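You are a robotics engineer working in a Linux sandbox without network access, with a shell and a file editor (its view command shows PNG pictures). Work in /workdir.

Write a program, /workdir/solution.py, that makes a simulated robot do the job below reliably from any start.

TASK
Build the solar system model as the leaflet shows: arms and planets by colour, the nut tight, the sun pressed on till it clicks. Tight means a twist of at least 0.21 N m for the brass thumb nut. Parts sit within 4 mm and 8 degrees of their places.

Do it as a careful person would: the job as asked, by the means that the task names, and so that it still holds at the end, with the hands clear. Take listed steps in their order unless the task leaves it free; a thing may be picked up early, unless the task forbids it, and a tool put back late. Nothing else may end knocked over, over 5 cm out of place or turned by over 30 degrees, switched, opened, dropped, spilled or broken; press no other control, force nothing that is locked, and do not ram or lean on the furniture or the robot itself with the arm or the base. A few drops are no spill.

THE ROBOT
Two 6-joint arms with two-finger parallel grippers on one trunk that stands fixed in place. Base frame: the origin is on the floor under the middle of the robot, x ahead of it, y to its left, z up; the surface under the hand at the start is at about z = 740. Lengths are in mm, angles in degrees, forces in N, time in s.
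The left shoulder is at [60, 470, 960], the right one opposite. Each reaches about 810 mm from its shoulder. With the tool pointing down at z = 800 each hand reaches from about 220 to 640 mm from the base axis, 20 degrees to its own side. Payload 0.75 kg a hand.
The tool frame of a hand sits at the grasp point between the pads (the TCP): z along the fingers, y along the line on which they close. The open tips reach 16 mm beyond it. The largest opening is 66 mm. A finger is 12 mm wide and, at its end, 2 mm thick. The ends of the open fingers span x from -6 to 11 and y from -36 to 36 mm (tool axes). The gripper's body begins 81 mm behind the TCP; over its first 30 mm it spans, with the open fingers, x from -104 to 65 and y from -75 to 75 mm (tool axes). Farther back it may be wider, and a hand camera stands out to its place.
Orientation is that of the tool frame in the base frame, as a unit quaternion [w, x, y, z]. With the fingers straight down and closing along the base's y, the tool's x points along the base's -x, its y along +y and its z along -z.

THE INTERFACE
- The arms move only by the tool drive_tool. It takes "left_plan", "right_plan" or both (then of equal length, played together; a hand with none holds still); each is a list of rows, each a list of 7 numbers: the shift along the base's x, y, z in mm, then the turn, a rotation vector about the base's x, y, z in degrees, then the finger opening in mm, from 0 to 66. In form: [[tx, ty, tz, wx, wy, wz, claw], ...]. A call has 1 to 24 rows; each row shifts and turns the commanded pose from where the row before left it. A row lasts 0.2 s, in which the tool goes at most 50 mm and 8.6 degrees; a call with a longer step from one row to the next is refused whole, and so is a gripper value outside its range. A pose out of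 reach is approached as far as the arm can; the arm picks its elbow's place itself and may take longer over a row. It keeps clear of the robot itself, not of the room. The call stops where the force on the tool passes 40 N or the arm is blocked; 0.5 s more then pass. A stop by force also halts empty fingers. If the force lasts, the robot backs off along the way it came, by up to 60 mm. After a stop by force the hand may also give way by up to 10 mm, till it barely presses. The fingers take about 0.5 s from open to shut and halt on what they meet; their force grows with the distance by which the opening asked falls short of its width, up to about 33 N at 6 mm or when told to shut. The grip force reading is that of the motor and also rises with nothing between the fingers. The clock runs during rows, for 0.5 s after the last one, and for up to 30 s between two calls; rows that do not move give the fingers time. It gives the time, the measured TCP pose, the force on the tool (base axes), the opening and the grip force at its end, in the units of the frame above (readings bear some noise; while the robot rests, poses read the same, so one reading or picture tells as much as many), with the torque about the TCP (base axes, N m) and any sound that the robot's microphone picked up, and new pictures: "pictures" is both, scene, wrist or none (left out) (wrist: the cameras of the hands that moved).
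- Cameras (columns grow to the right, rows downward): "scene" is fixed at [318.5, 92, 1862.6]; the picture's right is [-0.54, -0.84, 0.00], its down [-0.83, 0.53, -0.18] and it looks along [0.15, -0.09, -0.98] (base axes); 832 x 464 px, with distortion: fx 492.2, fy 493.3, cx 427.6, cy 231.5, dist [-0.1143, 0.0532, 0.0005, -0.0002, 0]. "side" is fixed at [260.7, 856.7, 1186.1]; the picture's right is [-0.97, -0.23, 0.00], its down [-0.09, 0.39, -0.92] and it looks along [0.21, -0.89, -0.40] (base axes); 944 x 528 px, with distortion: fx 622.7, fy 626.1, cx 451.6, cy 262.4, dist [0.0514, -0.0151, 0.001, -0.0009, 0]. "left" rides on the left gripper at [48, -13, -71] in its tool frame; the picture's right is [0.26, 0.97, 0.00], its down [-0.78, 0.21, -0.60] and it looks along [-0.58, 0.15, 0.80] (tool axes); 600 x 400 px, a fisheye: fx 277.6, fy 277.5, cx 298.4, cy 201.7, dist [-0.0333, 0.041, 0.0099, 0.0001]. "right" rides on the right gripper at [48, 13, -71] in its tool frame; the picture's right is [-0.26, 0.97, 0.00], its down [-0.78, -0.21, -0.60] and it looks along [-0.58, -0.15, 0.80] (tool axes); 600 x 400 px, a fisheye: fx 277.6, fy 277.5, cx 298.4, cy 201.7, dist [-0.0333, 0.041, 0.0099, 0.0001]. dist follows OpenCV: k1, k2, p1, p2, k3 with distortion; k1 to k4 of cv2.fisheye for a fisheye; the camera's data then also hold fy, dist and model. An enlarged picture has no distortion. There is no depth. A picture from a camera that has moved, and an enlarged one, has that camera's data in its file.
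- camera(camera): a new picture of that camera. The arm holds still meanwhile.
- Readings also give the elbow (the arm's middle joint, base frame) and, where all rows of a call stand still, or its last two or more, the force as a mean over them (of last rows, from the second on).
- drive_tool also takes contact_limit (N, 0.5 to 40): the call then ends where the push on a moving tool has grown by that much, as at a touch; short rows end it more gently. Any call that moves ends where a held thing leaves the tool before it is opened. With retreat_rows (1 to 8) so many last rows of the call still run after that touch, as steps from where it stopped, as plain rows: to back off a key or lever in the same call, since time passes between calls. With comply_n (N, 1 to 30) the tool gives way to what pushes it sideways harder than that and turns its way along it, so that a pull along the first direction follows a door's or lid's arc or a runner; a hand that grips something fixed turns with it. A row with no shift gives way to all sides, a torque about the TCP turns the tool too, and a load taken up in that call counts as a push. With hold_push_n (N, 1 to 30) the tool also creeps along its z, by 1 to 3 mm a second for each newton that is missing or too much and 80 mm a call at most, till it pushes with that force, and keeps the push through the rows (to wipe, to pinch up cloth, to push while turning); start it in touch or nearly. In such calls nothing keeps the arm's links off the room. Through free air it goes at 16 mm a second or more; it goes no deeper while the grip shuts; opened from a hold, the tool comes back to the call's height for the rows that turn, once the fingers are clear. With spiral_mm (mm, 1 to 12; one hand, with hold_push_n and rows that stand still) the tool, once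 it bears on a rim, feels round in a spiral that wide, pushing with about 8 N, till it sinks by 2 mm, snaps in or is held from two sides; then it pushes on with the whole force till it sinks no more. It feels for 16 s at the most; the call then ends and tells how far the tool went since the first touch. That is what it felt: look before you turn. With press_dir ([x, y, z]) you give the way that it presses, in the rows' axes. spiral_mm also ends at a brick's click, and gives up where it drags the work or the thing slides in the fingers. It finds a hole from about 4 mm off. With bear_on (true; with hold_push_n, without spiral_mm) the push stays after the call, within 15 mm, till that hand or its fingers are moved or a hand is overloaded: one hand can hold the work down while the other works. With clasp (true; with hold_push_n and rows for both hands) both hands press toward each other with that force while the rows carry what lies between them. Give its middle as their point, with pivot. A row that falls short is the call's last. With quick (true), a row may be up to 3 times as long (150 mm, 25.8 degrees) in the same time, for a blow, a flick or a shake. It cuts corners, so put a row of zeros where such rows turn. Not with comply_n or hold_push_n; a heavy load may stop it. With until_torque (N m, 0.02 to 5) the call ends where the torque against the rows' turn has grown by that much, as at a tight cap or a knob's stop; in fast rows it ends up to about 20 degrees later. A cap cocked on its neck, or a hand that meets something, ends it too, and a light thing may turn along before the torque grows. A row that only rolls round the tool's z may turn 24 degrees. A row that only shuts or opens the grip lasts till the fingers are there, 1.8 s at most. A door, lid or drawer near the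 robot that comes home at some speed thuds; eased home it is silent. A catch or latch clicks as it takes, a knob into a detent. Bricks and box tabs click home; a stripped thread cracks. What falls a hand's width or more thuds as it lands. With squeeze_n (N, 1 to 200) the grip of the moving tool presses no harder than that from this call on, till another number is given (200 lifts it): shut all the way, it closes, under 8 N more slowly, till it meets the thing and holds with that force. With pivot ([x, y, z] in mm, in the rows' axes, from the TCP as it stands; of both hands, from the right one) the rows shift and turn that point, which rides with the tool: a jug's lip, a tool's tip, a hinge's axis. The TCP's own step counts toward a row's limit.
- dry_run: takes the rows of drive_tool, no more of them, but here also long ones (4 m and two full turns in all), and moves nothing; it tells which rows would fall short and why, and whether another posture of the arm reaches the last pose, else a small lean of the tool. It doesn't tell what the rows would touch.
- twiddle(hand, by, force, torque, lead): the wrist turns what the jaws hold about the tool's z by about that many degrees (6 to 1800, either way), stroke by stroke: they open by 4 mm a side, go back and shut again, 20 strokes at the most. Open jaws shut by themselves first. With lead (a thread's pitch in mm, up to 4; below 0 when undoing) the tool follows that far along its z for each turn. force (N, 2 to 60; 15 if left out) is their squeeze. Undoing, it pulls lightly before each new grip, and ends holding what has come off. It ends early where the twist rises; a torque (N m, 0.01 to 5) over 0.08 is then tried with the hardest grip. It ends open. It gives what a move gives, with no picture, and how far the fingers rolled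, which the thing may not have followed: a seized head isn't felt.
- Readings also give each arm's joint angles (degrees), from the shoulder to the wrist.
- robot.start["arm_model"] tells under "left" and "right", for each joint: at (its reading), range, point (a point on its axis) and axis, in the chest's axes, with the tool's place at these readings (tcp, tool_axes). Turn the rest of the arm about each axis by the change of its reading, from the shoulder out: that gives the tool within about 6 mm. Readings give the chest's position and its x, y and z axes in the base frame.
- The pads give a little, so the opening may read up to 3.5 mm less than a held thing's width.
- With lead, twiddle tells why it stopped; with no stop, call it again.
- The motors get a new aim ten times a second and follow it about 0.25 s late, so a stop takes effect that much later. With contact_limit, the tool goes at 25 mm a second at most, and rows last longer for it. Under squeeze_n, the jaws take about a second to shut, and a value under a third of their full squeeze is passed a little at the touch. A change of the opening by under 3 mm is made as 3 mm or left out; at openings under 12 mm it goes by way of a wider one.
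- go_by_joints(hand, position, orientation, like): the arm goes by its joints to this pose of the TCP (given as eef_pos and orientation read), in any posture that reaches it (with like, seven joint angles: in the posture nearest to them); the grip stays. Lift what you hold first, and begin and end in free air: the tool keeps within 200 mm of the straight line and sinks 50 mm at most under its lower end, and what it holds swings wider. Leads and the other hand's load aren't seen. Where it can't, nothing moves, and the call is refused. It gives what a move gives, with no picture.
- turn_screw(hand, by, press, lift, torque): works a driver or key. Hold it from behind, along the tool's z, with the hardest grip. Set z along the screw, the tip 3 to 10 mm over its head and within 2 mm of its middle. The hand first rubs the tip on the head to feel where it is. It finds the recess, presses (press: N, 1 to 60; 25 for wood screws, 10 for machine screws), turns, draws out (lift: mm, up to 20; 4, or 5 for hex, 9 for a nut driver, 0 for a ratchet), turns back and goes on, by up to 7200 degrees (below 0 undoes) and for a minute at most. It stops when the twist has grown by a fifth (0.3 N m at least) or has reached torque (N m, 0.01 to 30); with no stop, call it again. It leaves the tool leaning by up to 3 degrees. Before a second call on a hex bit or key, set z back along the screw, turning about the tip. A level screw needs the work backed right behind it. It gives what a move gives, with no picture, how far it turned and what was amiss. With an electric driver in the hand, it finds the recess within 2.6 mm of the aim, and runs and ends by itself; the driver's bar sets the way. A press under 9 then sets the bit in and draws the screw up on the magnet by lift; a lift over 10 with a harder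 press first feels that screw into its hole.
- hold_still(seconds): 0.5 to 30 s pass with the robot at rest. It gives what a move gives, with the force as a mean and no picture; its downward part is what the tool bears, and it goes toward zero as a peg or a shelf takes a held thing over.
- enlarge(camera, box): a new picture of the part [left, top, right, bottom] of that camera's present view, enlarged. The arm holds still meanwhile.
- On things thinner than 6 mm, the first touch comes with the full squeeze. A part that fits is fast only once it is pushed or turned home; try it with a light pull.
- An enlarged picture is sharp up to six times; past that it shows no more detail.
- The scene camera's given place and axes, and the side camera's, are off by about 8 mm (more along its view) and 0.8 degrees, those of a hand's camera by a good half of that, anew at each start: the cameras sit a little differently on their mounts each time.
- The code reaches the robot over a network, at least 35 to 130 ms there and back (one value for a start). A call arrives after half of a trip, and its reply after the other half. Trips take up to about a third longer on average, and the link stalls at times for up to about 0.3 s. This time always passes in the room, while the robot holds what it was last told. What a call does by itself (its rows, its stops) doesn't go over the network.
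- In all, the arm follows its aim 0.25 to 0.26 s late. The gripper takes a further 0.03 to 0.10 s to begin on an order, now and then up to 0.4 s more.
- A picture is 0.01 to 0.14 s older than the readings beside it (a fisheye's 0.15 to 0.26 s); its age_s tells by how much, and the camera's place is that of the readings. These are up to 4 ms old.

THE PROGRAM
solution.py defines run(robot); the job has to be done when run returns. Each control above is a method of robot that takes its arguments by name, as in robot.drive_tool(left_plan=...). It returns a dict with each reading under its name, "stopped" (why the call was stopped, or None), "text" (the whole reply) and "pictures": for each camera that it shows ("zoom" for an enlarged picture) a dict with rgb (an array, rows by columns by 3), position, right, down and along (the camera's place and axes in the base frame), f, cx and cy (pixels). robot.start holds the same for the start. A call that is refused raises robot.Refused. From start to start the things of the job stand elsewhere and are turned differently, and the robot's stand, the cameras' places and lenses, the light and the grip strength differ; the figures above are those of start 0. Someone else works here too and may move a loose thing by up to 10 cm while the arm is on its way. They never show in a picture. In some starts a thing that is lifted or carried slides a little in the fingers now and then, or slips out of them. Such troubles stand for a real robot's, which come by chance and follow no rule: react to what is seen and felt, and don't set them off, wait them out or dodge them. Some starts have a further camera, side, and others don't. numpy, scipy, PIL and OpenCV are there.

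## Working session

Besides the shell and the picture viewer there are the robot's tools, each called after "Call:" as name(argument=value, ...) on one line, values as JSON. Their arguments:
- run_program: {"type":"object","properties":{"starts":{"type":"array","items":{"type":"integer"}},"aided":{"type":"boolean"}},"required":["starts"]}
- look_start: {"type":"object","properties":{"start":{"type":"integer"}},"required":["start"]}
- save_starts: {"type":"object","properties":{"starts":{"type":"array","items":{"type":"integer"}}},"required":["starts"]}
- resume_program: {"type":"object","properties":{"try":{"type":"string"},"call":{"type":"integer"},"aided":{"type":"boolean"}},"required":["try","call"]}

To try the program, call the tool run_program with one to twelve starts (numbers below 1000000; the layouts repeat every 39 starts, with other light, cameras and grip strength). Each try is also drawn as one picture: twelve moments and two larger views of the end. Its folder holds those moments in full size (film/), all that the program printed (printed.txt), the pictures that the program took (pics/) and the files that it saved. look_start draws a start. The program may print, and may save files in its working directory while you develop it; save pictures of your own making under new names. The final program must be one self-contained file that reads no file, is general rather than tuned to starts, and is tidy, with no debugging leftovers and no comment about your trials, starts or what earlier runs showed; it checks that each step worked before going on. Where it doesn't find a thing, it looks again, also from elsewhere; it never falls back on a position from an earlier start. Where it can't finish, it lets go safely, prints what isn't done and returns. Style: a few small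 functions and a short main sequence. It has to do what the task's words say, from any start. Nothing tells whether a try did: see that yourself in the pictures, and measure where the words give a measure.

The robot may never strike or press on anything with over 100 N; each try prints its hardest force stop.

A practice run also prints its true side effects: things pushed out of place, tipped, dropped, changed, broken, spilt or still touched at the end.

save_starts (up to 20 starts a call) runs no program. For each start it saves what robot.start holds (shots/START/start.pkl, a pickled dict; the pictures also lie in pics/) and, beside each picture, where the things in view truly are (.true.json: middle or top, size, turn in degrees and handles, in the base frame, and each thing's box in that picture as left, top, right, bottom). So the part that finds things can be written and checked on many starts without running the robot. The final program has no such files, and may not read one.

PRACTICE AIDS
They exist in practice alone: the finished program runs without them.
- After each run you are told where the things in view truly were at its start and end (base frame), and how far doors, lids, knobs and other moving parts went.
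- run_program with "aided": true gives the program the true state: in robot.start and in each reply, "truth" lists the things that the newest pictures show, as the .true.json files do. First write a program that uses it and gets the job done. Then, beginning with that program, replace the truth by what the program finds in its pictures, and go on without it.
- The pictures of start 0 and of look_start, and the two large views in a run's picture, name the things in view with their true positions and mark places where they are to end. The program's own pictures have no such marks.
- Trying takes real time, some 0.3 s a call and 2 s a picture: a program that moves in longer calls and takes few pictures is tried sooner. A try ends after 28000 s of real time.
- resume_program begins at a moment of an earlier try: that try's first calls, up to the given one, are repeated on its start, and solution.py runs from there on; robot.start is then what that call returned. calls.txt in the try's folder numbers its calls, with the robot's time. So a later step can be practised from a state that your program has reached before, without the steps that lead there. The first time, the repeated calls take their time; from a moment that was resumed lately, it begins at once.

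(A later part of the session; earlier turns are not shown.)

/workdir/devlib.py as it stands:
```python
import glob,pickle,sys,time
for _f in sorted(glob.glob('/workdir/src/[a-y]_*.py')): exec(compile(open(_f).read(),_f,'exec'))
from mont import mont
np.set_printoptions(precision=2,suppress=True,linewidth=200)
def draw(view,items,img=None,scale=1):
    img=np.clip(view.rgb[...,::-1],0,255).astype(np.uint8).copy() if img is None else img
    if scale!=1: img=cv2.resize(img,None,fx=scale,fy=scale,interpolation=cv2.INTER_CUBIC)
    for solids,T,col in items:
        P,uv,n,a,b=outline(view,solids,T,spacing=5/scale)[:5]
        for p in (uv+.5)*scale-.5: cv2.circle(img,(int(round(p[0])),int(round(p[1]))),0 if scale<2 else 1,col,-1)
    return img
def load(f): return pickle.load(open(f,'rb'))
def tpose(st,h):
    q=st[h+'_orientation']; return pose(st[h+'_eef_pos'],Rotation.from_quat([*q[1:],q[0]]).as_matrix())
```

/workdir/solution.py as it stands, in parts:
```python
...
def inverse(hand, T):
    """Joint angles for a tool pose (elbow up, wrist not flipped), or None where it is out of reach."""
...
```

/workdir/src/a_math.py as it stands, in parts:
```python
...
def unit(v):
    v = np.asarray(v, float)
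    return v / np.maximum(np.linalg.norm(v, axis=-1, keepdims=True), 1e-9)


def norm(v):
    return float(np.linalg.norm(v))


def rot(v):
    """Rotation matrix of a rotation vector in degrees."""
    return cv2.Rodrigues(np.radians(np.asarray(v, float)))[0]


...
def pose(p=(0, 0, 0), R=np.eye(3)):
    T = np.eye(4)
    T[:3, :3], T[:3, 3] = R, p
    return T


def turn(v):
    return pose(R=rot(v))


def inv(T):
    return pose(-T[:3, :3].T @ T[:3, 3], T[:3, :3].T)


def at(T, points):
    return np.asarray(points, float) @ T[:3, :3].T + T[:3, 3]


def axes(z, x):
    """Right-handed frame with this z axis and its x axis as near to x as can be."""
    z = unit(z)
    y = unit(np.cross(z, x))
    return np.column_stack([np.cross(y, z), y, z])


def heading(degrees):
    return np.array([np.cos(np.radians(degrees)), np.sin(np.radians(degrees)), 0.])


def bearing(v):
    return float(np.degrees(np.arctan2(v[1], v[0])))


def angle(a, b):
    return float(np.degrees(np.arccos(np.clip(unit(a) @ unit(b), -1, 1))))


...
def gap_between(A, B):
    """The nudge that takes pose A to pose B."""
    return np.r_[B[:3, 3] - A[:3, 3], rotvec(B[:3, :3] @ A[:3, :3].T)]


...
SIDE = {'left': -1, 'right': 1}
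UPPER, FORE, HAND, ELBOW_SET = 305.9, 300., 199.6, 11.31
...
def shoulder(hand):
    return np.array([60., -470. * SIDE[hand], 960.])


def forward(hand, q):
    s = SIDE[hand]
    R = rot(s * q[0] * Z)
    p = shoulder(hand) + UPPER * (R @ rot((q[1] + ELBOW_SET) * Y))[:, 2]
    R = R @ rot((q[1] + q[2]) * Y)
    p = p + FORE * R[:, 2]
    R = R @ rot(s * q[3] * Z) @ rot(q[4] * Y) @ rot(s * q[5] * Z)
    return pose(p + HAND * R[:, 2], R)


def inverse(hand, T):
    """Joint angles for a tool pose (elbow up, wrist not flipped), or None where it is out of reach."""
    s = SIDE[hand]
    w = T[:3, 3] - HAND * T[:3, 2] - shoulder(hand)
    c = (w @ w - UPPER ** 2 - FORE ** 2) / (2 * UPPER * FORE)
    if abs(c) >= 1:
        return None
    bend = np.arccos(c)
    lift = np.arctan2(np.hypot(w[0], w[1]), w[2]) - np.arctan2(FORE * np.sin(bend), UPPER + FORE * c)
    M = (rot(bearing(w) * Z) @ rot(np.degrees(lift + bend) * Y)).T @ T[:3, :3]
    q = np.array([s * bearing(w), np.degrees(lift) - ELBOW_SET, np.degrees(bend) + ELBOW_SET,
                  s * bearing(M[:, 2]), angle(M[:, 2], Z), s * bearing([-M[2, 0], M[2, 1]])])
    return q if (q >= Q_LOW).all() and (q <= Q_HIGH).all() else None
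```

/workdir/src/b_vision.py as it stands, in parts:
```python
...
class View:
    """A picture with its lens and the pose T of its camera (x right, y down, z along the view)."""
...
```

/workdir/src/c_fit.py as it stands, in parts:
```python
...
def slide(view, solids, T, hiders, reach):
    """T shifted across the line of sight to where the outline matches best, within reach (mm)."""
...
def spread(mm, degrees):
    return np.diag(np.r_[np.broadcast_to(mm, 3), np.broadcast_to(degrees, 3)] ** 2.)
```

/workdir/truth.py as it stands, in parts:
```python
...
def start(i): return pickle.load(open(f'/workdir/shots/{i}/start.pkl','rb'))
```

View /workdir/tmp/m.png

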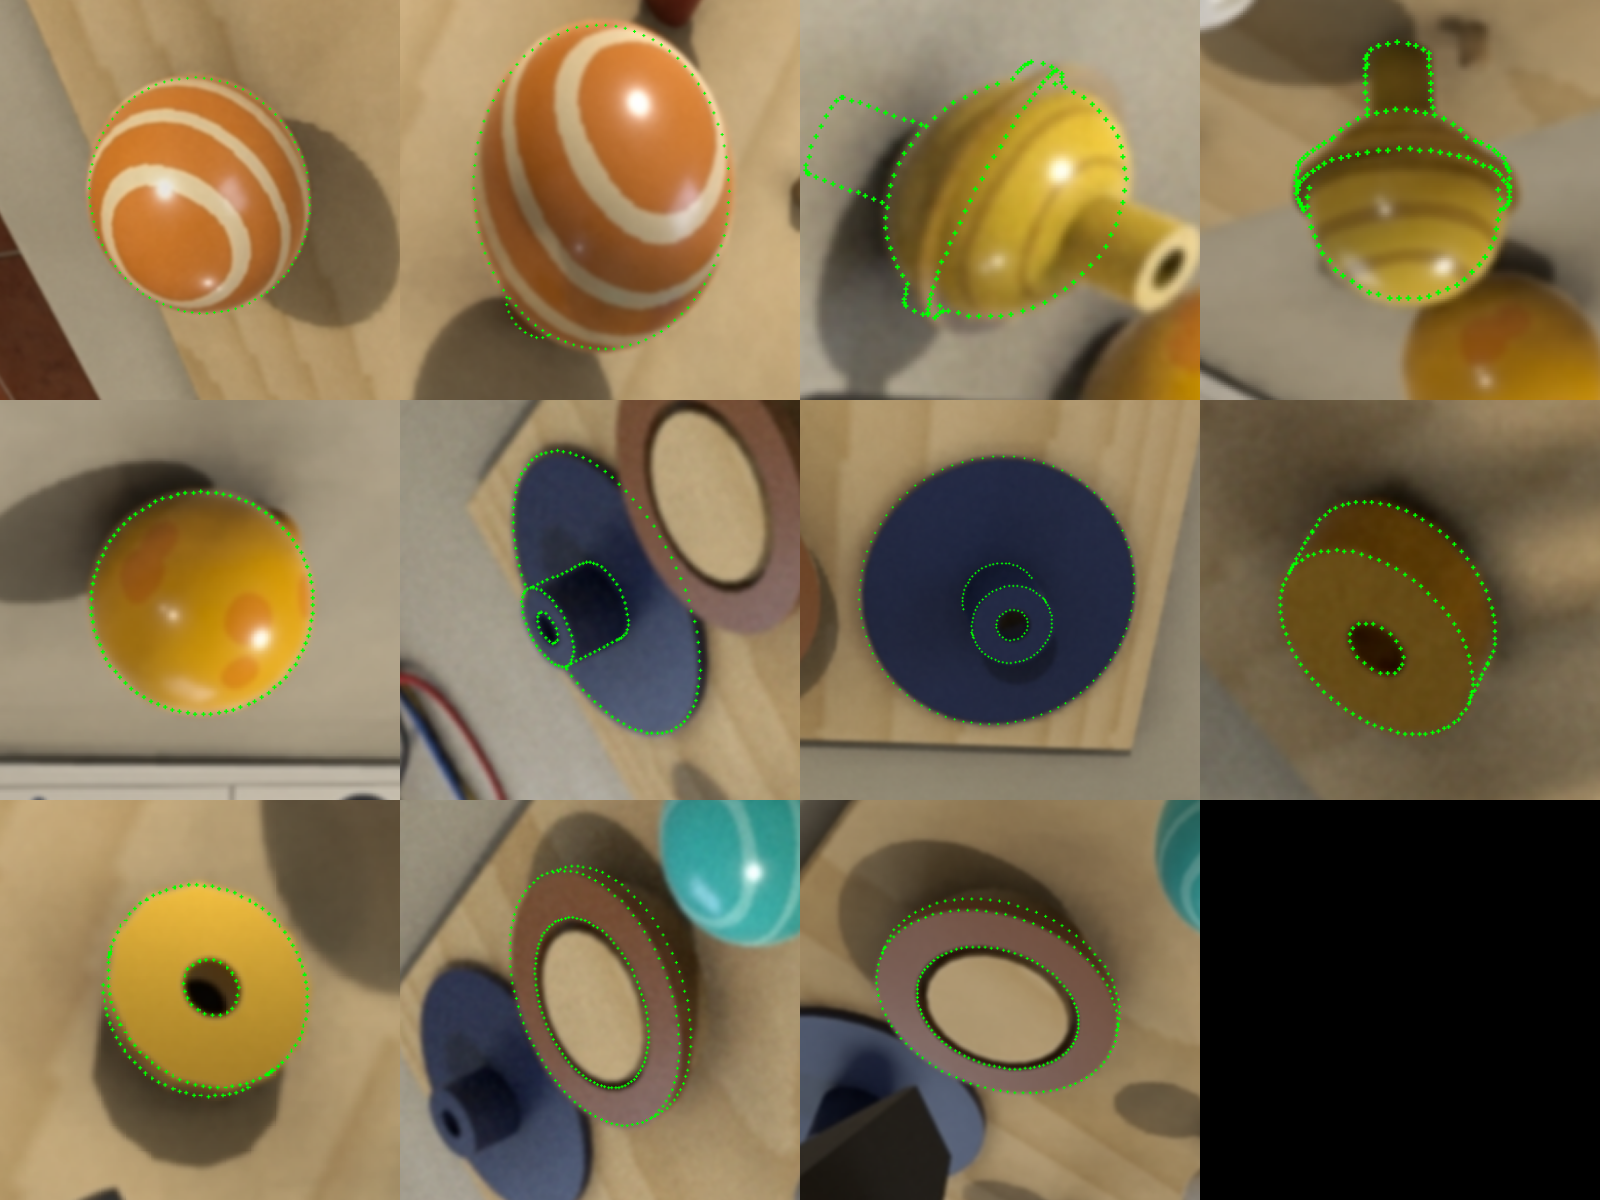

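```bash
cd /workdir && cat > tmp/play.py <<'E'
from devlib import *
from mont import scat
d='runs/007_start8/'; rec=load(d+'rec.pkl')[1:]; h='right'; ims=[]
for j in range(6):
    r=[x for x in rec if x[0]==f'step{j}']; c=np.array([inverse(h,x[1]) for x in r]); y=np.array([inverse(h,x[2]) for x in r])
    print(j,'cmd',c[:,j]-c[-1,j]); print('  lag',c[:,j]-y[:,j])
print(y[-1]); print(set(x[0] for x in rec))
E
./py tmp/play.py; sed -n '/^def run/,$p' runs/007_start8/solution.py
```

```text
0 cmd [ 0.1  0.2  0.3  0.4  0.5  0.4  0.3  0.2  0.1  0.  -0.1 -0.2 -0.3 -0.4 -0.5 -0.6 -0.7 -0.8 -0.9 -1.  -1.1 -1.  -0.9 -0.8 -0.7 -0.6 -0.5 -0.4 -0.3 -0.2 -0.1  0. ]
  lag [-0.12 -0.03  0.05  0.09  0.19  0.09 -0.01 -0.07 -0.01 -0.02  0.1   0.06  0.05  0.06  0.1   0.11  0.01  0.03  0.05 -0.07 -0.03  0.07  0.17  0.26  0.27  0.17  0.25  0.27  0.31  0.21  0.29  0.34]
1 cmd [ 0.1  0.2  0.3  0.4  0.5  0.4  0.3  0.2  0.1  0.  -0.1 -0.2 -0.3 -0.4 -0.5 -0.6 -0.7 -0.8 -0.9 -1.  -1.1 -1.  -0.9 -0.8 -0.7 -0.6 -0.5 -0.4 -0.3 -0.2 -0.1  0. ]
  lag [ 0.78  0.87  0.92  1.1   0.7   0.6   0.43  0.27  0.16  0.06 -0.04 -0.09 -0.19 -0.26 -0.43 -0.52 -0.54 -0.6  -0.63 -0.76 -0.86 -0.7  -0.62 -0.51 -0.34 -0.37 -0.23 -0.12 -0.    0.11  0.19  0.29]
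2 cmd [ 0.1  0.2  0.3  0.4  0.5  0.4  0.3  0.2  0.1  0.  -0.1 -0.2 -0.3 -0.4 -0.5 -0.6 -0.7 -0.8 -0.9 -1.  -1.1 -1.  -0.9 -0.8 -0.7 -0.6 -0.5 -0.4 -0.3 -0.2 -0.1  0. ]
  lag [-1.19 -1.1  -1.62 -1.35 -1.25 -1.25 -1.31 -1.5  -1.01 -0.85 -0.85 -0.43 -0.42 -0.86 -0.63 -1.15 -1.11 -1.21 -1.29 -0.68 -0.6  -0.88 -0.84 -1.27 -1.21 -1.36 -1.36 -1.25 -1.15 -1.05 -1.08 -1.51]
3 cmd [ 0.2  0.4  0.6  0.8  1.   0.8  0.6  0.4  0.2  0.  -0.2 -0.4 -0.6 -0.8 -1.  -1.2 -1.4 -1.6 -1.8 -2.  -2.2 -2.  -1.8 -1.6 -1.4 -1.2 -1.  -0.8 -0.6 -0.4 -0.2  0. ]
  lag [ 0.02  0.22 -0.07  0.13 -0.16 -0.44 -0.48 -0.68 -0.47 -0.76 -0.63 -0.58 -0.78 -0.58 -0.53 -0.73 -0.61 -0.56 -0.43 -0.55 -0.51 -0.31 -0.2   0.09 -0.2  -0.    0.2  -0.09  0.03 -0.34 -0.14  0.06]
4 cmd [ 0.2  0.4  0.6  0.8  1.   0.8  0.6  0.4  0.2  0.  -0.2 -0.4 -0.6 -0.8 -1.  -1.2 -1.4 -1.6 -1.8 -2.  -2.2 -2.  -1.8 -1.6 -1.4 -1.2 -1.  -0.8 -0.6 -0.4 -0.2  0. ]
  lag [0.79 0.31 0.51 0.64 1.05 0.46 0.96 0.77 0.36 0.28 0.33 0.71 0.49 0.89 0.7  0.46 0.67 0.86 0.58 0.33 0.35 0.42 0.62 0.82 1.01 0.74 0.88 0.09 0.78 0.86 1.01 1.19]
5 cmd [ 0.2  0.4  0.6  0.8  1.   0.8  0.6  0.4  0.2  0.  -0.2 -0.4 -0.6 -0.8 -1.  -1.2 -1.4 -1.6 -1.8 -2.  -2.2 -2.  -1.8 -1.6 -1.4 -1.2 -1.  -0.8 -0.6 -0.4 -0.2  0. ]
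  lag [ 0.44  0.63  0.14  0.27  0.36  0.04 -0.16 -0.06 -0.26  0.05 -0.14 -0.03 -0.11  0.07 -0.12 -0.36  0.03 -0.17  0.06 -0.03 -0.23 -0.02  0.18  0.38  0.43  0.52  0.75  0.48  0.46  0.53  0.5   0.36]
[56.87 47.38 49.11  0.34 83.82 36.66]
{'back01', 'back0-1', 'back5-1', 'wait5-1', 'step4', 'wait31', 'wait3-1', 'wait11', 'back51', 'step0', 'back21', 'step2', 'step1', 'out5', 'back4-1', 'wait1-1', 'wait0-1', 'back1-1', 'out0', 'back3-1', 'wait41', 'wait4-1', 'out4', 'step5', 'wait51', 'wait01', 'back2-1', 'wait2-1', 'back41', 'out3', 'out1', 'wait', 'wait21', 'step3', 'out2', 'back11', 'back31'}
def run(robot):
    sys.stdout=open('log.txt','w')
    b=B(robot); h='right'
    tr={t['name']:t for t in robot.start['truth']}
    pickle.dump(tr,open('truth.pkl','wb'))
    cmd=b.pose(h)
    b.go('left',pose([230,480,1060],rot([0,0,20])@DOWN))
    rec=[]
    def to(T,n=None,pic=False,tag='',still=0):
        nonlocal cmd
        d=gap_between(cmd,T); cmd=T
        r=b.rel(h,d[:3],d[3:],n=n,still=still)
        rec.append((tag,T,b.pose(h),b.q(h),r[h+'_contact_force'],r[h+'_ft_torque'],b.n if pic else None))
        if pic: b.pic(h,[170,0,430,240],tag)
    def wait(tag,pic=False):
        r=b.call('hold_still',seconds=1.); rec.append((tag,cmd,b.pose(h),b.q(h),r[h+'_contact_force'],r[h+'_ft_torque'],b.n if pic else None))
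        if pic: b.pic(h,[170,0,430,240],tag)
    T0=pose([365,0,890],rot([0,0,20])@DOWN); q0=inverse(h,T0)
    to(T0,pic=True,tag='arrive')
    for i in range(3): wait('wait',True)
    for j in range(6):
        e=np.eye(6)[j]
        for s in (1,-1):
            to(forward(h,q0+s*(3 if j<3 else 8)*e),tag=f'out{j}',n=2); to(T0,n=2,pic=True,tag=f'back{j}{s}'); wait(f'wait{j}{s}',True)
        for x in list(np.arange(1,6))+list(np.arange(4,-12,-1))+list(np.arange(-10,1)):
            to(forward(h,q0+x*(.1 if j<3 else .2)*e),tag=f'step{j}')
    pickle.dump(rec,open('rec.pkl','wb')); sys.stdout.flush()
```

```bash
cd /workdir && python3 - <<'E'
s=open('src/a_math.py').read()
a=s.index('def forward(hand, q):'); b=s.index('def inverse')
s=s[:a]+'''def links(hand, q, flaws=[np.eye(4)] * 6):
    """The frames of the six joints and of the tool; flaws shift and turn each joint out of its place."""
    s, T, frames = SIDE[hand], pose(shoulder(hand)), []
    turns = (s * q[0] * Z, (q[1] + ELBOW_SET) * Y, (q[2] - ELBOW_SET) * Y, s * q[3] * Z, q[4] * Y, s * q[5] * Z)
    for flaw, turned, length in zip(flaws, turns, (0, UPPER, FORE, 0, 0, HAND)):
        frames.append(T @ flaw @ turn(turned))
        T = frames[-1] @ pose(length * Z)
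    return frames + [T]


def forward(hand, q):
    return links(hand, q)[-1]


'''+s[b:]
open('src/a_math.py','w').write(s)
E
cat > src/f_hand.py <<'E'


# ---------------------------------------------------------------- the hands
OPEN = 66.
MOUNT = {hand: pose([48, 12.8 * s, -70.9], axes([-.58, -.155 * s, .8], [-.259 * s, .966, 0])) for hand, s in SIDE.items()}
FLAW_SPREAD = np.array([[20, 20, 3, .4, .4, 4], [1.5, 1.5, 1.5, .3, 3, .3], [1.5, 1.5, 1.5, .3, 3, .3], [1.5, 1.5, 1.5, .3, .3, 4],
                        [.7, .7, .7, .2, 4, .2], [.5, .5, .3, .2, .2, 4], [8, 8, 8, .6, .6, .6]]).ravel()


class Trouble(Exception):
    """A step did not work as it should."""


class Hand:
    """One arm with its gripper and camera. Poses are true ones: the readings corrected by the flaws found in calibration."""

    def __init__(self, rig, name):
        self.rig, self.name, self.side = rig, name, SIDE[name]
        self.opening, self.held, self.grip = OPEN, None, None
        self.cast, self.sightings = np.zeros(2), []
        self.set_flaws(np.zeros(42))

    def set_flaws(self, flaws):
        self.flaws = flaws
        *self.joint_flaws, camera = (pose(f[:3], rot(f[3:])) for f in flaws.reshape(7, 6))
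        self.mount = MOUNT[self.name] @ camera

    def reads(self, what):
        return self.rig.readings[self.name + '_' + what]

    def joints(self):
        return np.delete(self.reads('joint angles'), 2)

    def told(self):
        return pose(self.reads('eef_pos'), Rotation.from_quat(np.roll(self.reads('orientation'), -1)).as_matrix())

    def true_at(self, q):
        return links(self.name, q, self.joint_flaws)[-1]

    def error_at(self, q):
        return self.true_at(q) @ inv(forward(self.name, q))

    @property
    def T(self):
        return self.error_at(self.joints()) @ self.told()

    def solve(self, T, rounds=3):
        """The joint readings at which the tool truly is at T, or None where it is out of reach."""
        offset = self.flaws[[5, 10, 16, 23, 28, 35]] * [self.side, 1, 1, self.side, 1, self.side]
        aim = pose(-self.flaws[:3]) @ T
        for _ in range(rounds):
            q = inverse(self.name, aim)
            if q is None:
                return None
            aim = T @ inv(self.true_at(q - offset)) @ forward(self.name, q)
        return q - offset

    def drive(self, steps, **options):
        rows = [[*map(float, step), float(self.opening)] for step in steps]
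        for i in range(0, len(rows), 24):
            reply = self.rig.call('drive_tool', **{self.name + '_plan': rows[i:i + 24]}, **options)
            if reply['stopped']:
                break
        return reply

    def shift(self, step, mm=40., degrees=8., rest=0, **options):
        """One straight move of the command, in rows of at most so many mm and degrees."""
        n = int(max(norm(step[:3]) / mm, norm(step[3:]) / degrees)) + 1
        return self.drive([step / n] * n + [np.zeros(6)] * rest, **options)

    def miss(self, T):
        """The move of the command that is still wanted to bring the tool to T."""
        q = self.solve(T)
        if q is None:
            raise Trouble(f'a place is out of the {self.name} hand\'s reach')
        return gap_between(self.told(), inv(self.error_at(q)) @ T)

    def line_to(self, T, within=1.5, tries=3, **options):
        for _ in range(tries):
            step = self.miss(T)
            if max(norm(step[:3]), 1.5 * norm(step[3:])) < within:
                break
            if self.shift(step, **options)['stopped']:
                return False
        return True

    def swing(self, stations, rest=0):
        """Moves through these joint readings one after the other."""
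        q, poses = self.joints(), [self.told()]
        for goal in stations:
            fine = [forward(self.name, q + (goal - q) * t) for t in np.linspace(0, 1, 13)]
            moves = np.array([gap_between(a, b) for a, b in zip(fine, fine[1:])])
            n = int(12 * max(np.linalg.norm(moves[:, :3], axis=1).max() / 42, np.linalg.norm(moves[:, 3:], axis=1).max() / 7.6)) + 1
            poses += [forward(self.name, q + (goal - q) * t) for t in np.arange(1, n + 1) / n]
            q = goal
        return self.drive([gap_between(a, b) for a, b in zip(poses, poses[1:])] + [np.zeros(6)] * rest)

    def picture(self, target, radius):
        """An enlarged view of what lies within a radius of a point."""
        p = at(inv(self.T @ self.mount), target)
        middle = np.array([298, 201]) + 277 * np.radians(angle(p, Z)) * unit(p[:2])
        half = max(277 * radius / norm(p), 34)
        frame = np.clip([middle - half, middle + half], 0, [599, 399]).astype(int)
        view = View(self.rig.call('enlarge', camera=self.name, box=frame.ravel().tolist())['pictures']['zoom'], self.cast)
        view.joints, view.hand = self.joints(), self
        view.T = self.camera_at(view)
        return view

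    def camera_at(self, view):
        return self.error_at(view.joints) @ view.told @ inv(MOUNT[self.name]) @ self.mount

    def calibrate(self):
        """Finds the flaws of the joints and of the camera's mount that explain all sightings of the base."""
        def misfit(flaws):
            self.set_flaws(flaws)
            return np.concatenate([weight @ gap_between(T, self.camera_at(view) @ seen)
                                   for view, seen, T, weight in self.sightings] + [flaws / FLAW_SPREAD])
        flaws = self.flaws
        for i in range(4):
            r = misfit(flaws)
            if i < 2:
                J = np.array([(misfit(flaws + d) - r) / .01 for d in .01 * np.eye(42)]).T
            w = 1 / (1 + (r / 3) ** 2 * (i > 0))
            flaws = flaws - np.linalg.solve((J.T * w) @ J, (J.T * w) @ r)
        return np.linalg.norm(misfit(flaws)[:-42].reshape(-1, 6), axis=1)


def facing(yaw, lean=0., way=0.):
    """Tool axes with the fingers down and the camera toward the bearing yaw; the hand leans toward the bearing way."""
    return rot(lean * heading(way + 90)) @ axes(-Z, heading(yaw))


def viewing(hand, target, distance, R, off_axis=16.):
    """The tool pose with axes R whose camera sees the target at this distance, so many degrees off the fingers' direction."""
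    sight = rot(off_axis * np.cross(Z, -unit(hand.mount[:3, 3] * [1, 1, 0]))) @ Z
    return pose(target - R @ (hand.mount[:3, 3] + distance * sight), R)
E
cat > dev2.py <<'E'


import sys, pickle, time
np.set_printoptions(precision=1,suppress=True,linewidth=200)
class Rig:
    def __init__(s,robot): s.robot=robot; s.readings=robot.start; s.n=0
    def call(s,name,**k):
        r=getattr(s.robot,name)(**k)
        if 'left_eef_pos' in r: s.readings=r
        if r.get('stopped'): print('STOP',name,r['text'][:400])
        return r
def save(rig,hands,view,tag):
    view.hand=None; pickle.dump(dict(v=view.__dict__,tag=tag,T={h.name:h.T for h in hands},gap={h.name:h.reads('finger_gap') for h in hands}),open(f'v{rig.n:03d}.pkl','wb')); cv2.imwrite(f'v{rig.n:03d}.jpg',view.rgb[...,::-1]); rig.n+=1
COL=['grey','white','blue','red','orange','yellow','teal','purple']
def base_model(g=dict(R=79.2,h=18,Rh=46,hh=40,rp=3.8,hp=106.5,w=10.55,rs=31,rd=61.45,dot=10.07)):
    s=[rod(g['R'],0,g['h'],'navy'),rod(g['Rh'],g['h'],g['hh'],'wood'),rod(g['rp'],g['hh'],g['hp'],'unknown')]
    for k,c in enumerate(COL):
        T=turn([0,0,45*k]); w=g['w']/2
        s.append(box([g['rs']-w,-w,g['hh']],[g['rs']+w,w,g['hh']+.05],'hole',T))
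        p=g['rd']*heading(45*k); s.append(rod(g['dot'],g['h'],g['h']+.05,c,p[0],p[1]))
    return s
def run(robot):
    sys.stdout=open('log.txt','w',buffering=1); rig=Rig(robot); hands=L,R=[Hand(rig,n) for n in SIDE]
    tr={t['name']:t for t in robot.start['truth']}; b=tr['solar system base']; B=pose([*b['centre'][:2],740],rot([0,0,b['yaw']-157.5])); m=base_model()
    park={h:pose([230,-480*h.side,1060],facing(180-20*h.side)) for h in hands}
    for h in hands: h.swing([h.solve(park[h])])
    for h in hands:
        c=at(B,[0,0,30]); t0=time.time()
        for i,yaw in enumerate(np.linspace(-150,150,14)):
            for t in range(400):
                T=viewing(h,c,RANDOM.uniform(200,400),facing(bearing(shoulder(h.name)-c)+yaw,RANDOM.uniform(0,55),RANDOM.uniform(0,360))); q=h.solve(T)
                if T[2,3]>920 and 560>T[0,3]>270 and at(T,[-104,0,-100])[2]>910 and at(T,[0,0,-200])[0]<560 and q is not None and q[4]>15: break
            else: continue
            h.swing([q],rest=3); v=h.picture(c,130 if i<2 else 100)
            T,s0=slide(v,m,B,(),60 if i<3 else 25); T,C,s,_=fit([v],m,T,spread(10,4),reaches=(14,10,7,4,3))
            print(h.name,i,round(s,2),gap_between(B,T),h.miss(h.true_at(q)))
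            if s>.45:
                h.sightings.append((v,inv(v.T)@T,B,np.linalg.inv(np.linalg.cholesky(C+spread(.2,.08))))); res=h.calibrate()
        print(res,time.time()-t0); print(h.flaws.reshape(7,6))
        h.swing([h.solve(pose([330,-200*h.side,1020],facing(180))),h.solve(park[h])])
    # pictures of the right hand by the left camera
    for gap,R_ in ((66,facing(180)),(12,facing(180)),(12,facing(90)),(66,facing(90)),(12,facing(-90)),(12,facing(0+20)),(30,facing(180,60,-90))):
        T=pose([380,-60,930],R_); R.opening=gap; R.swing([R.solve(T)]); R.line_to(T)
        for lean,d in ((60,330),(85,300)):
            V=viewing(L,at(T,[0,0,-50]),d,facing(90,lean-16,90)); q=L.solve(V)
            if q is None: print('no view'); continue
            L.swing([q],rest=3); save(rig,hands,L.picture(at(T,[0,0,-70]),130),'hand')
    # how near may the hands come?
    L.swing([L.solve(pose([380,200,1000],facing(180)))]); R.swing([R.solve(pose([380,-200,1000],facing(180)))])
    for yl,yr,al,ar,dx in ((180,180,0,0,30),(180,180,20,-20,25),(0,180,20,-20,25)):
        L.opening=10; R.opening=26
        TL=pose([420+dx/2,0,930],rot(-45*X)@rot(al*Y)@facing(yl+.01)); TR=pose([420-dx/2,0,930],rot(45*X)@rot(ar*Y)@facing(yr))
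        if L.solve(TL) is None or R.solve(TR) is None: print('unreach'); continue
        L.swing([L.solve(TL@pose(-60*Z))]); R.swing([R.solve(TR@pose(-80*Z))]); L.line_to(TL)
        for back in (50,30,20,10,0):
            ok=R.line_to(TR@pose(-back*Z),contact_limit=12); print('approach',yl,al,back,ok,R.miss(TR@pose(-back*Z)),L.miss(TL),R.reads('contact_force'),rig.readings['text'][:150] if not ok else '')
        p=rig.call('camera',camera='side')['pictures']['side']; cv2.imwrite(f'side{yl}_{al}.jpg',p['rgb'][...,::-1])
        R.line_to(TR@pose(-80*Z)); L.line_to(TL@pose(-60*Z))
    print(rig.readings['text'])
E
cat src/[a-y]_*.py dev2.py > solution.py
```

```text
(no output)
```

Call:
run_program(starts=[0], aided=true)

```text
start 0: the program ran to its end; ended at 256 s after 175 calls; force stops 0; side effects: none; picture: runs/009_start0/film.png
truly, at the start (base frame, mm): solar system base middle [408.0, -4.0, 794.0], turned -12.0 degrees; mercury arm middle [385.0, 331.0, 757.0], turned 60.0 degrees; venus arm middle [600.0, 331.0, 757.0], turned 154.0 degrees; earth arm middle [323.0, 190.0, 757.0], turned 147.0 degrees; mars arm middle [507.0, 186.0, 771.0], turned -91.0 degrees; jupiter arm middle [489.0, 384.0, 758.0], turned -72.0 degrees; saturn arm middle [338.0, 341.0, 757.0], turned 114.0 degrees; uranus arm middle [584.0, 209.0, 771.0], turned -91.0 degrees; neptune arm middle [475.0, 147.0, 757.0], turned 147.0 degrees; mercury ball middle [470.0, -395.0, 767.0], turned 96.0 degrees; venus ball middle [526.0, -388.0, 770.0], turned -40.0 degrees; earth ball middle [578.0, -396.0, 771.0], turned 106.0 degrees; mars ball middle [449.0, -193.0, 758.0], turned 93.0 degrees; jupiter ball middle [375.0, -414.0, 781.0], turned 78.0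 degrees; saturn ball middle [526.0, -305.0, 777.0], turned 160.0 degrees; uranus ball middle [440.0, -449.0, 774.0], turned -6.0 degrees
truly, at the end (base frame, mm): solar system base middle [408.0, -4.0, 794.0], turned -12.0 degrees; mercury arm middle [385.0, 331.0, 757.0], turned 60.0 degrees; venus arm middle [600.0, 331.0, 757.0], turned 154.0 degrees; earth arm middle [323.0, 190.0, 757.0], turned 147.0 degrees; mars arm middle [507.0, 186.0, 771.0], turned -91.0 degrees; jupiter arm middle [489.0, 384.0, 758.0], turned -72.0 degrees; saturn arm middle [338.0, 341.0, 757.0], turned 114.0 degrees; uranus arm middle [584.0, 209.0, 771.0], turned -91.0 degrees; neptune arm middle [475.0, 147.0, 757.0], turned 147.0 degrees; mercury ball middle [470.0, -395.0, 767.0], turned 96.0 degrees; venus ball middle [526.0, -388.0, 770.0], turned -40.0 degrees; earth ball middle [578.0, -396.0, 771.0], turned 106.0 degrees; mars ball middle [449.0, -193.0, 758.0], turned 93.0 degrees; jupiter ball middle [375.0, -414.0, 781.0], turned 78.0 degrees; saturn ball middle [526.0, -305.0, 777.0], turned 160.0 degrees; uranus ball middle [440.0, -449.0, 774.0], turned -6.0 degrees
[ WARN:0@152.021] global loadsave.cpp:1063 imwrite_ Unsupported depth image for selected encoder is fallbacked to CV_8U.
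```

```bash
cd /workdir; ls; ls runs/009_start0 | head -80; cat runs/009_start0/log.txt | head -120
```

```text
dev0.py
dev1.py
dev2.py
devlib.py
mont.py
pics
py
runs
shots
solution.py
src
start0
t1.py
t10.py
t11.py
t12.py
t13.py
t14.py
t15.py
t2.py
t3.py
t4.py
t5.py
t6.py
t7.py
t8.py
t9.py
tmp
truth.py
calls.txt
film
film.png
log.txt
pics
printed.txt
side0_20.jpg
side180_0.jpg
side180_20.jpg
solution.py
v000.jpg
v000.pkl
v001.jpg
v001.pkl
v002.jpg
v002.pkl
v003.jpg
v003.pkl
v004.jpg
v004.pkl
v005.jpg
v005.pkl
v006.jpg
v006.pkl
v007.jpg
v007.pkl
v008.jpg
v008.pkl
v009.jpg
v009.pkl
v010.jpg
v010.pkl
v011.jpg
v011.pkl
v012.jpg
v012.pkl
v013.jpg
v013.pkl
left 0 0.76 [-15.5  -0.    1.   -0.3   5.8   5.1] [ 2.5 -2.   4.  -1.3 -1.1  0.3]
left 1 0.75 [ 4.5 -1.2  0.4 -0.2 -0.7  0.8] [-2.1 -1.9  0.7 -0.4  0.1 -0. ]
left 2 0.72 [ 1.9 -1.1  0.8  0.2  0.   0.1] [ 0.9  3.3  7.2 -1.  -0.3  0.1]
left 3 0.64 [ 0.3 -0.6  0.9  0.1 -0.1  0.1] [ 1.  -1.9 -8.1 -0.1  0.9 -0.7]
left 4 0.73 [ 1.   1.3  0.3 -0.  -0.1  0.2] [-0.   0.8  0.1 -0.3  0.4  0.6]
left 5 0.57 [-0.3  0.  -0.1 -0.  -0.   0.1] [-3.7 -2.1  8.9 -0.7 -1.4 -1. ]
left 6 0.7 [ 1.4 -0.1  0.2 -0.2 -0.2  0. ] [ 4.3  1.7 -6.4 -1.1  0.6  1.9]
left 7 0.68 [-0.4 -0.6 -0.2  0.1  0.3  0.1] [-1.8  0.4  3.4 -1.1 -0.3 -0.6]
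left 8 0.64 [-0.4 -0.3  0.2  0.2 -0.1  0. ] [ 0.2 -2.2 -4.  -0.2  0.3 -1.5]
left 9 0.69 [-0.1  0.2 -0.3  0.1  0.1  0. ] [-0.9  0.6 11.9 -1.  -1.2  0. ]
left 10 0.8 [-0.7 -0.  -0.1  0.2  0.2  0.1] [ 2.3 -0.1 -3.6 -1.1  1.2  1.1]
left 11 0.79 [-0.5  0.6  0.5  0.2  0.2  0.1] [-1.9  3.5  4.1 -0.8  0.5 -0.1]
left 12 0.72 [ 0.5 -0.2  0.3 -0.3 -0.2  0. ] [  3.7  -0.9 -13.1  -0.3   1.2   1.1]
left 13 0.77 [-0.3  1.2  0.2  0.2  0.   0.1] [-4.4 -0.6  5.3 -0.7 -0.8 -0.9]
[1.1 1.3 1.2 1.1 0.8 0.9 1.1 1.5 1.  0.8 1.5 1.5 1.1 1.4] 59.52709889411926
[[-14.6  -4.3  -0.8  -0.2  -0.1   0. ]
 [ -0.4   0.1  -0.2   0.1   0.3   0. ]
 [  0.    0.1  -0.1  -0.   -0.1  -0. ]
 [  0.2   0.1   0.1   0.   -0.    1.8]
 [ -0.2   0.1   0.   -0.   -3.1   0. ]
 [  0.    0.1  -0.    0.   -0.    6.1]
 [ -1.4   0.1  -4.    0.2  -0.7  -0.3]]
right 0 0.85 [ 18.9 -12.4  -3.1  -3.5  -4.4   4.1] [ 1.7  3.6  4.4  1.6 -0.5  0.1]
right 1 0.78 [-0.7  0.  -0.8 -0.1  0.3  0.1] [-1.6 -1.3 -1.8 -0.6 -0.3 -0.2]
right 2 0.7 [ 1.  -0.1  0.4  0.2  0.1 -0.1] [ 0.6  1.4  3.2  0.4 -0.6 -0.2]
right 3 0.8 [ 1.4  0.1 -0.1 -0.1 -0.4 -0.1] [-3.2 -3.3  7.2  0.5 -0.9  0.5]
right 4 0.71 [-0.1 -0.1  0.   0.   0.1 -0.1] [  2.6   0.1 -14.1  -1.4  -0.2  -1.1]
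right 5 0.74 [-0.5  0.6 -0.2  0.   0.2  0.1] [-0.6 -0.5  4.   0.7  0.2 -0.2]
right 6 0.71 [-0.2 -0.3 -0.4 -0.2 -0.1  0. ] [-3.   1.2 14.1  0.7 -1.9  0.7]
right 7 0.72 [-0.3 -0.2 -0.1 -0.2  0.1  0. ] [ 2.5  0.  -5.7  0.7 -0.3 -2. ]
right 8 0.68 [ 0.2 -0.2  0.3 -0.2 -0.1  0. ] [ 1.1  1.2 -6.6 -1.  -0.6  1.4]
right 9 0.72 [-0.3  0.3 -0.3  0.1  0.2  0.1] [ 1.7 -0.9 -0.6 -0.  -0.4 -0.6]
right 10 0.77 [-0.2 -0.3 -0.5 -0.2  0.1 -0.1] [-0.3 -1.3 -3.2 -0.6 -0.4 -0.8]
right 11 0.8 [-0.4 -0.1  0.5  0.   0.1 -0. ] [-2.1 -0.5 16.5  2.  -0.3  0.3]
right 12 0.72 [ 0.2  0.3 -0.7 -0.2  0.1  0.1] [ -0.1  -0.5 -10.   -1.   -1.2   0.2]
right 13 0.77 [-0.6  0.1 -0.3 -0.1 -0.1 -0. ] [ 1.8  0.  -3.7 -0.6 -0.5 -1.2]
[0.9 0.7 1.1 0.3 0.7 0.7 0.7 0.7 1.  0.9 0.9 1.2 1.2 1.2] 61.139158487319946
[[ 3.3 -6.1 -0.6  0.4 -0.3 -1. ]
 [ 0.  -0.  -0.2 -0.   0.3 -0. ]
 [ 0.  -0.  -0.5  0.1  0.1 -0.1]
 [-0.3 -0.  -0.1  0.   0.1  4.7]
 [ 0.2 -0.1 -0.   0.1 -0.1  0. ]
 [ 0.  -0.1 -0.   0.  -0.   3. ]
 [ 0.6  0.4 -0.5 -0.  -0.   0.1]]
approach 180 0 50 True [-0.6 -0.3 -0.1 -0.2 -0.1  0.1] [-2.3  0.9 -0.8  0.1  0.1 -0.1] [-9.0, -8.2, -1.1] 
approach 180 0 30 True [ 1.1 -0.2 -0.2  0.1 -0.2 -0.1] [-2.4  0.9 -0.8  0.1  0.1 -0.1] [-7.5, -8.6, 0.2] 
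approach 180 0 20 True [ 0.5 -0.   1.   0.2 -0.1 -0.1] [-2.4  1.  -0.7  0.1  0.1 -0.1] [-8.1, -8.8, 0.4] 
approach 180 0 10 True [-0.5  0.9 -1.  -0.1  0.1  0.1] [-2.9  0.7 -1.   0.1  0.1 -0.1] [-6.6, -7.7, 1.8] 
approach 180 0 0 True [ 0.8  1.1  0.1 -0.1  0.1 -0.1] [-5.5 -1.5 -0.8  0.   0.2 -0.4] [-8.3, -8.8, 2.4] 
approach 180 20 50 True [-0.9  0.  -0.4 -0.2  0.1  0.5] [-1.  -0.8  2.1 -0.1  0.   0. ] [-6.7, -9.8, -1.4] 
approach 180 20 30 True [-0.5 -3.2 -2.6 -0.5  0.3 -0.3] [-1.2 -0.8  2.3 -0.2 -0.  -0.1] [1.2, 1.3, 3.1] 
approach 180 20 20 True [-0.7  0.8 -0.3 -0.  -0.1  0. ] [-1.2 -0.9  2.4 -0.2 -0.  -0.1] [-7.3, -9.8, 0.2] 
approach 180 20 10 True [-0.4 -3.  -0.6 -0.3  0.2 -0. ] [-1.2 -0.8  2.6 -0.2 -0.  -0.1] [3.0, 4.4, 0.9] 
approach 180 20 0 True [-0.6  0.8  0.6 -0.1  0.  -0.1] [-1.3 -0.9  2.8 -0.2 -0.  -0.1] [-7.9, -8.0, 0.3] 
approach 0 20 50 True [ 0.7 -0.3 -0.1 -0.3  0.1 -0.3] [-0.3 -1.2  2.7  0.  -0.1 -0.3] [-6.2, -7.4, 1.8] 
approach 0 20 30 True [ 0.2  0.6  0.6  0.2 -0.2  0.1] [-0.3 -1.2  2.9 -0.1 -0.2 -0.4] [-5.4, -8.5, 1.0] 
approach 0 20 20 True [ 0.5  0.3  0.3  0.3 -0.2 -0.1] [-0.3 -1.2  3.1 -0.1 -0.2 -0.4] [-6.0, -8.8, 1.3] 
approach 0 20 10 True [-0.2  0.  -0.1 -0.1 -0.   0. ] [-0.2 -1.3  3.2 -0.1 -0.2 -0.4] [-6.1, -7.8, 2.7] 
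approach 0 20 0 True [ 0.4  0.  -0.7 -0.2  0.1  0.1] [-0.3 -1.4  3.6 -0.1 -0.2 -0.4] [-7.0, -7.3, 1.5] 
time: 255.9
left_eef_pos: [455.4, 46.1, 978.1]
left_orientation: [0.369, 0.905, -0.031, -0.208]
left_contact_force: [20.6, -12.7, 0.6]
left_ft_torque: [-0.01, 0.18, -0.19]
left_finger_gap: 10.4
left_gripper_force: 0.1
left_joint angles: [31.7, 46.5, 0.0, 46.8, 50.2, 87.5, -155.0]
left_elbow: [280.1, 334.1, 1122.8]
right_eef_pos: [370.5, -46.1, 981.1]
right_orientation: [0.186, 0.002, 0.917, 0.354]
right_contact_force: [2.4, 4.3, -3.3]
right_ft_torque: [0.13, -0.23, -0.07]
right_finger_gap: 25.6
right_gripper_force: 0.0
right_joint angles: [50.5, 9.9, 0.0, 105.5, 25.8, 19.9, 30.0]
right_elbow: [130.2, -385.0, 1245.1]
left joints allow a turn about the tool's z of: [20.0, -330.0]
chest position: [-0.1, 0.1, 959.9]
chest axes: [[1.0, 0.0, 0.0], [0.0, 1.0, 0.0], [0.0, 0.0, 1.0]]
```

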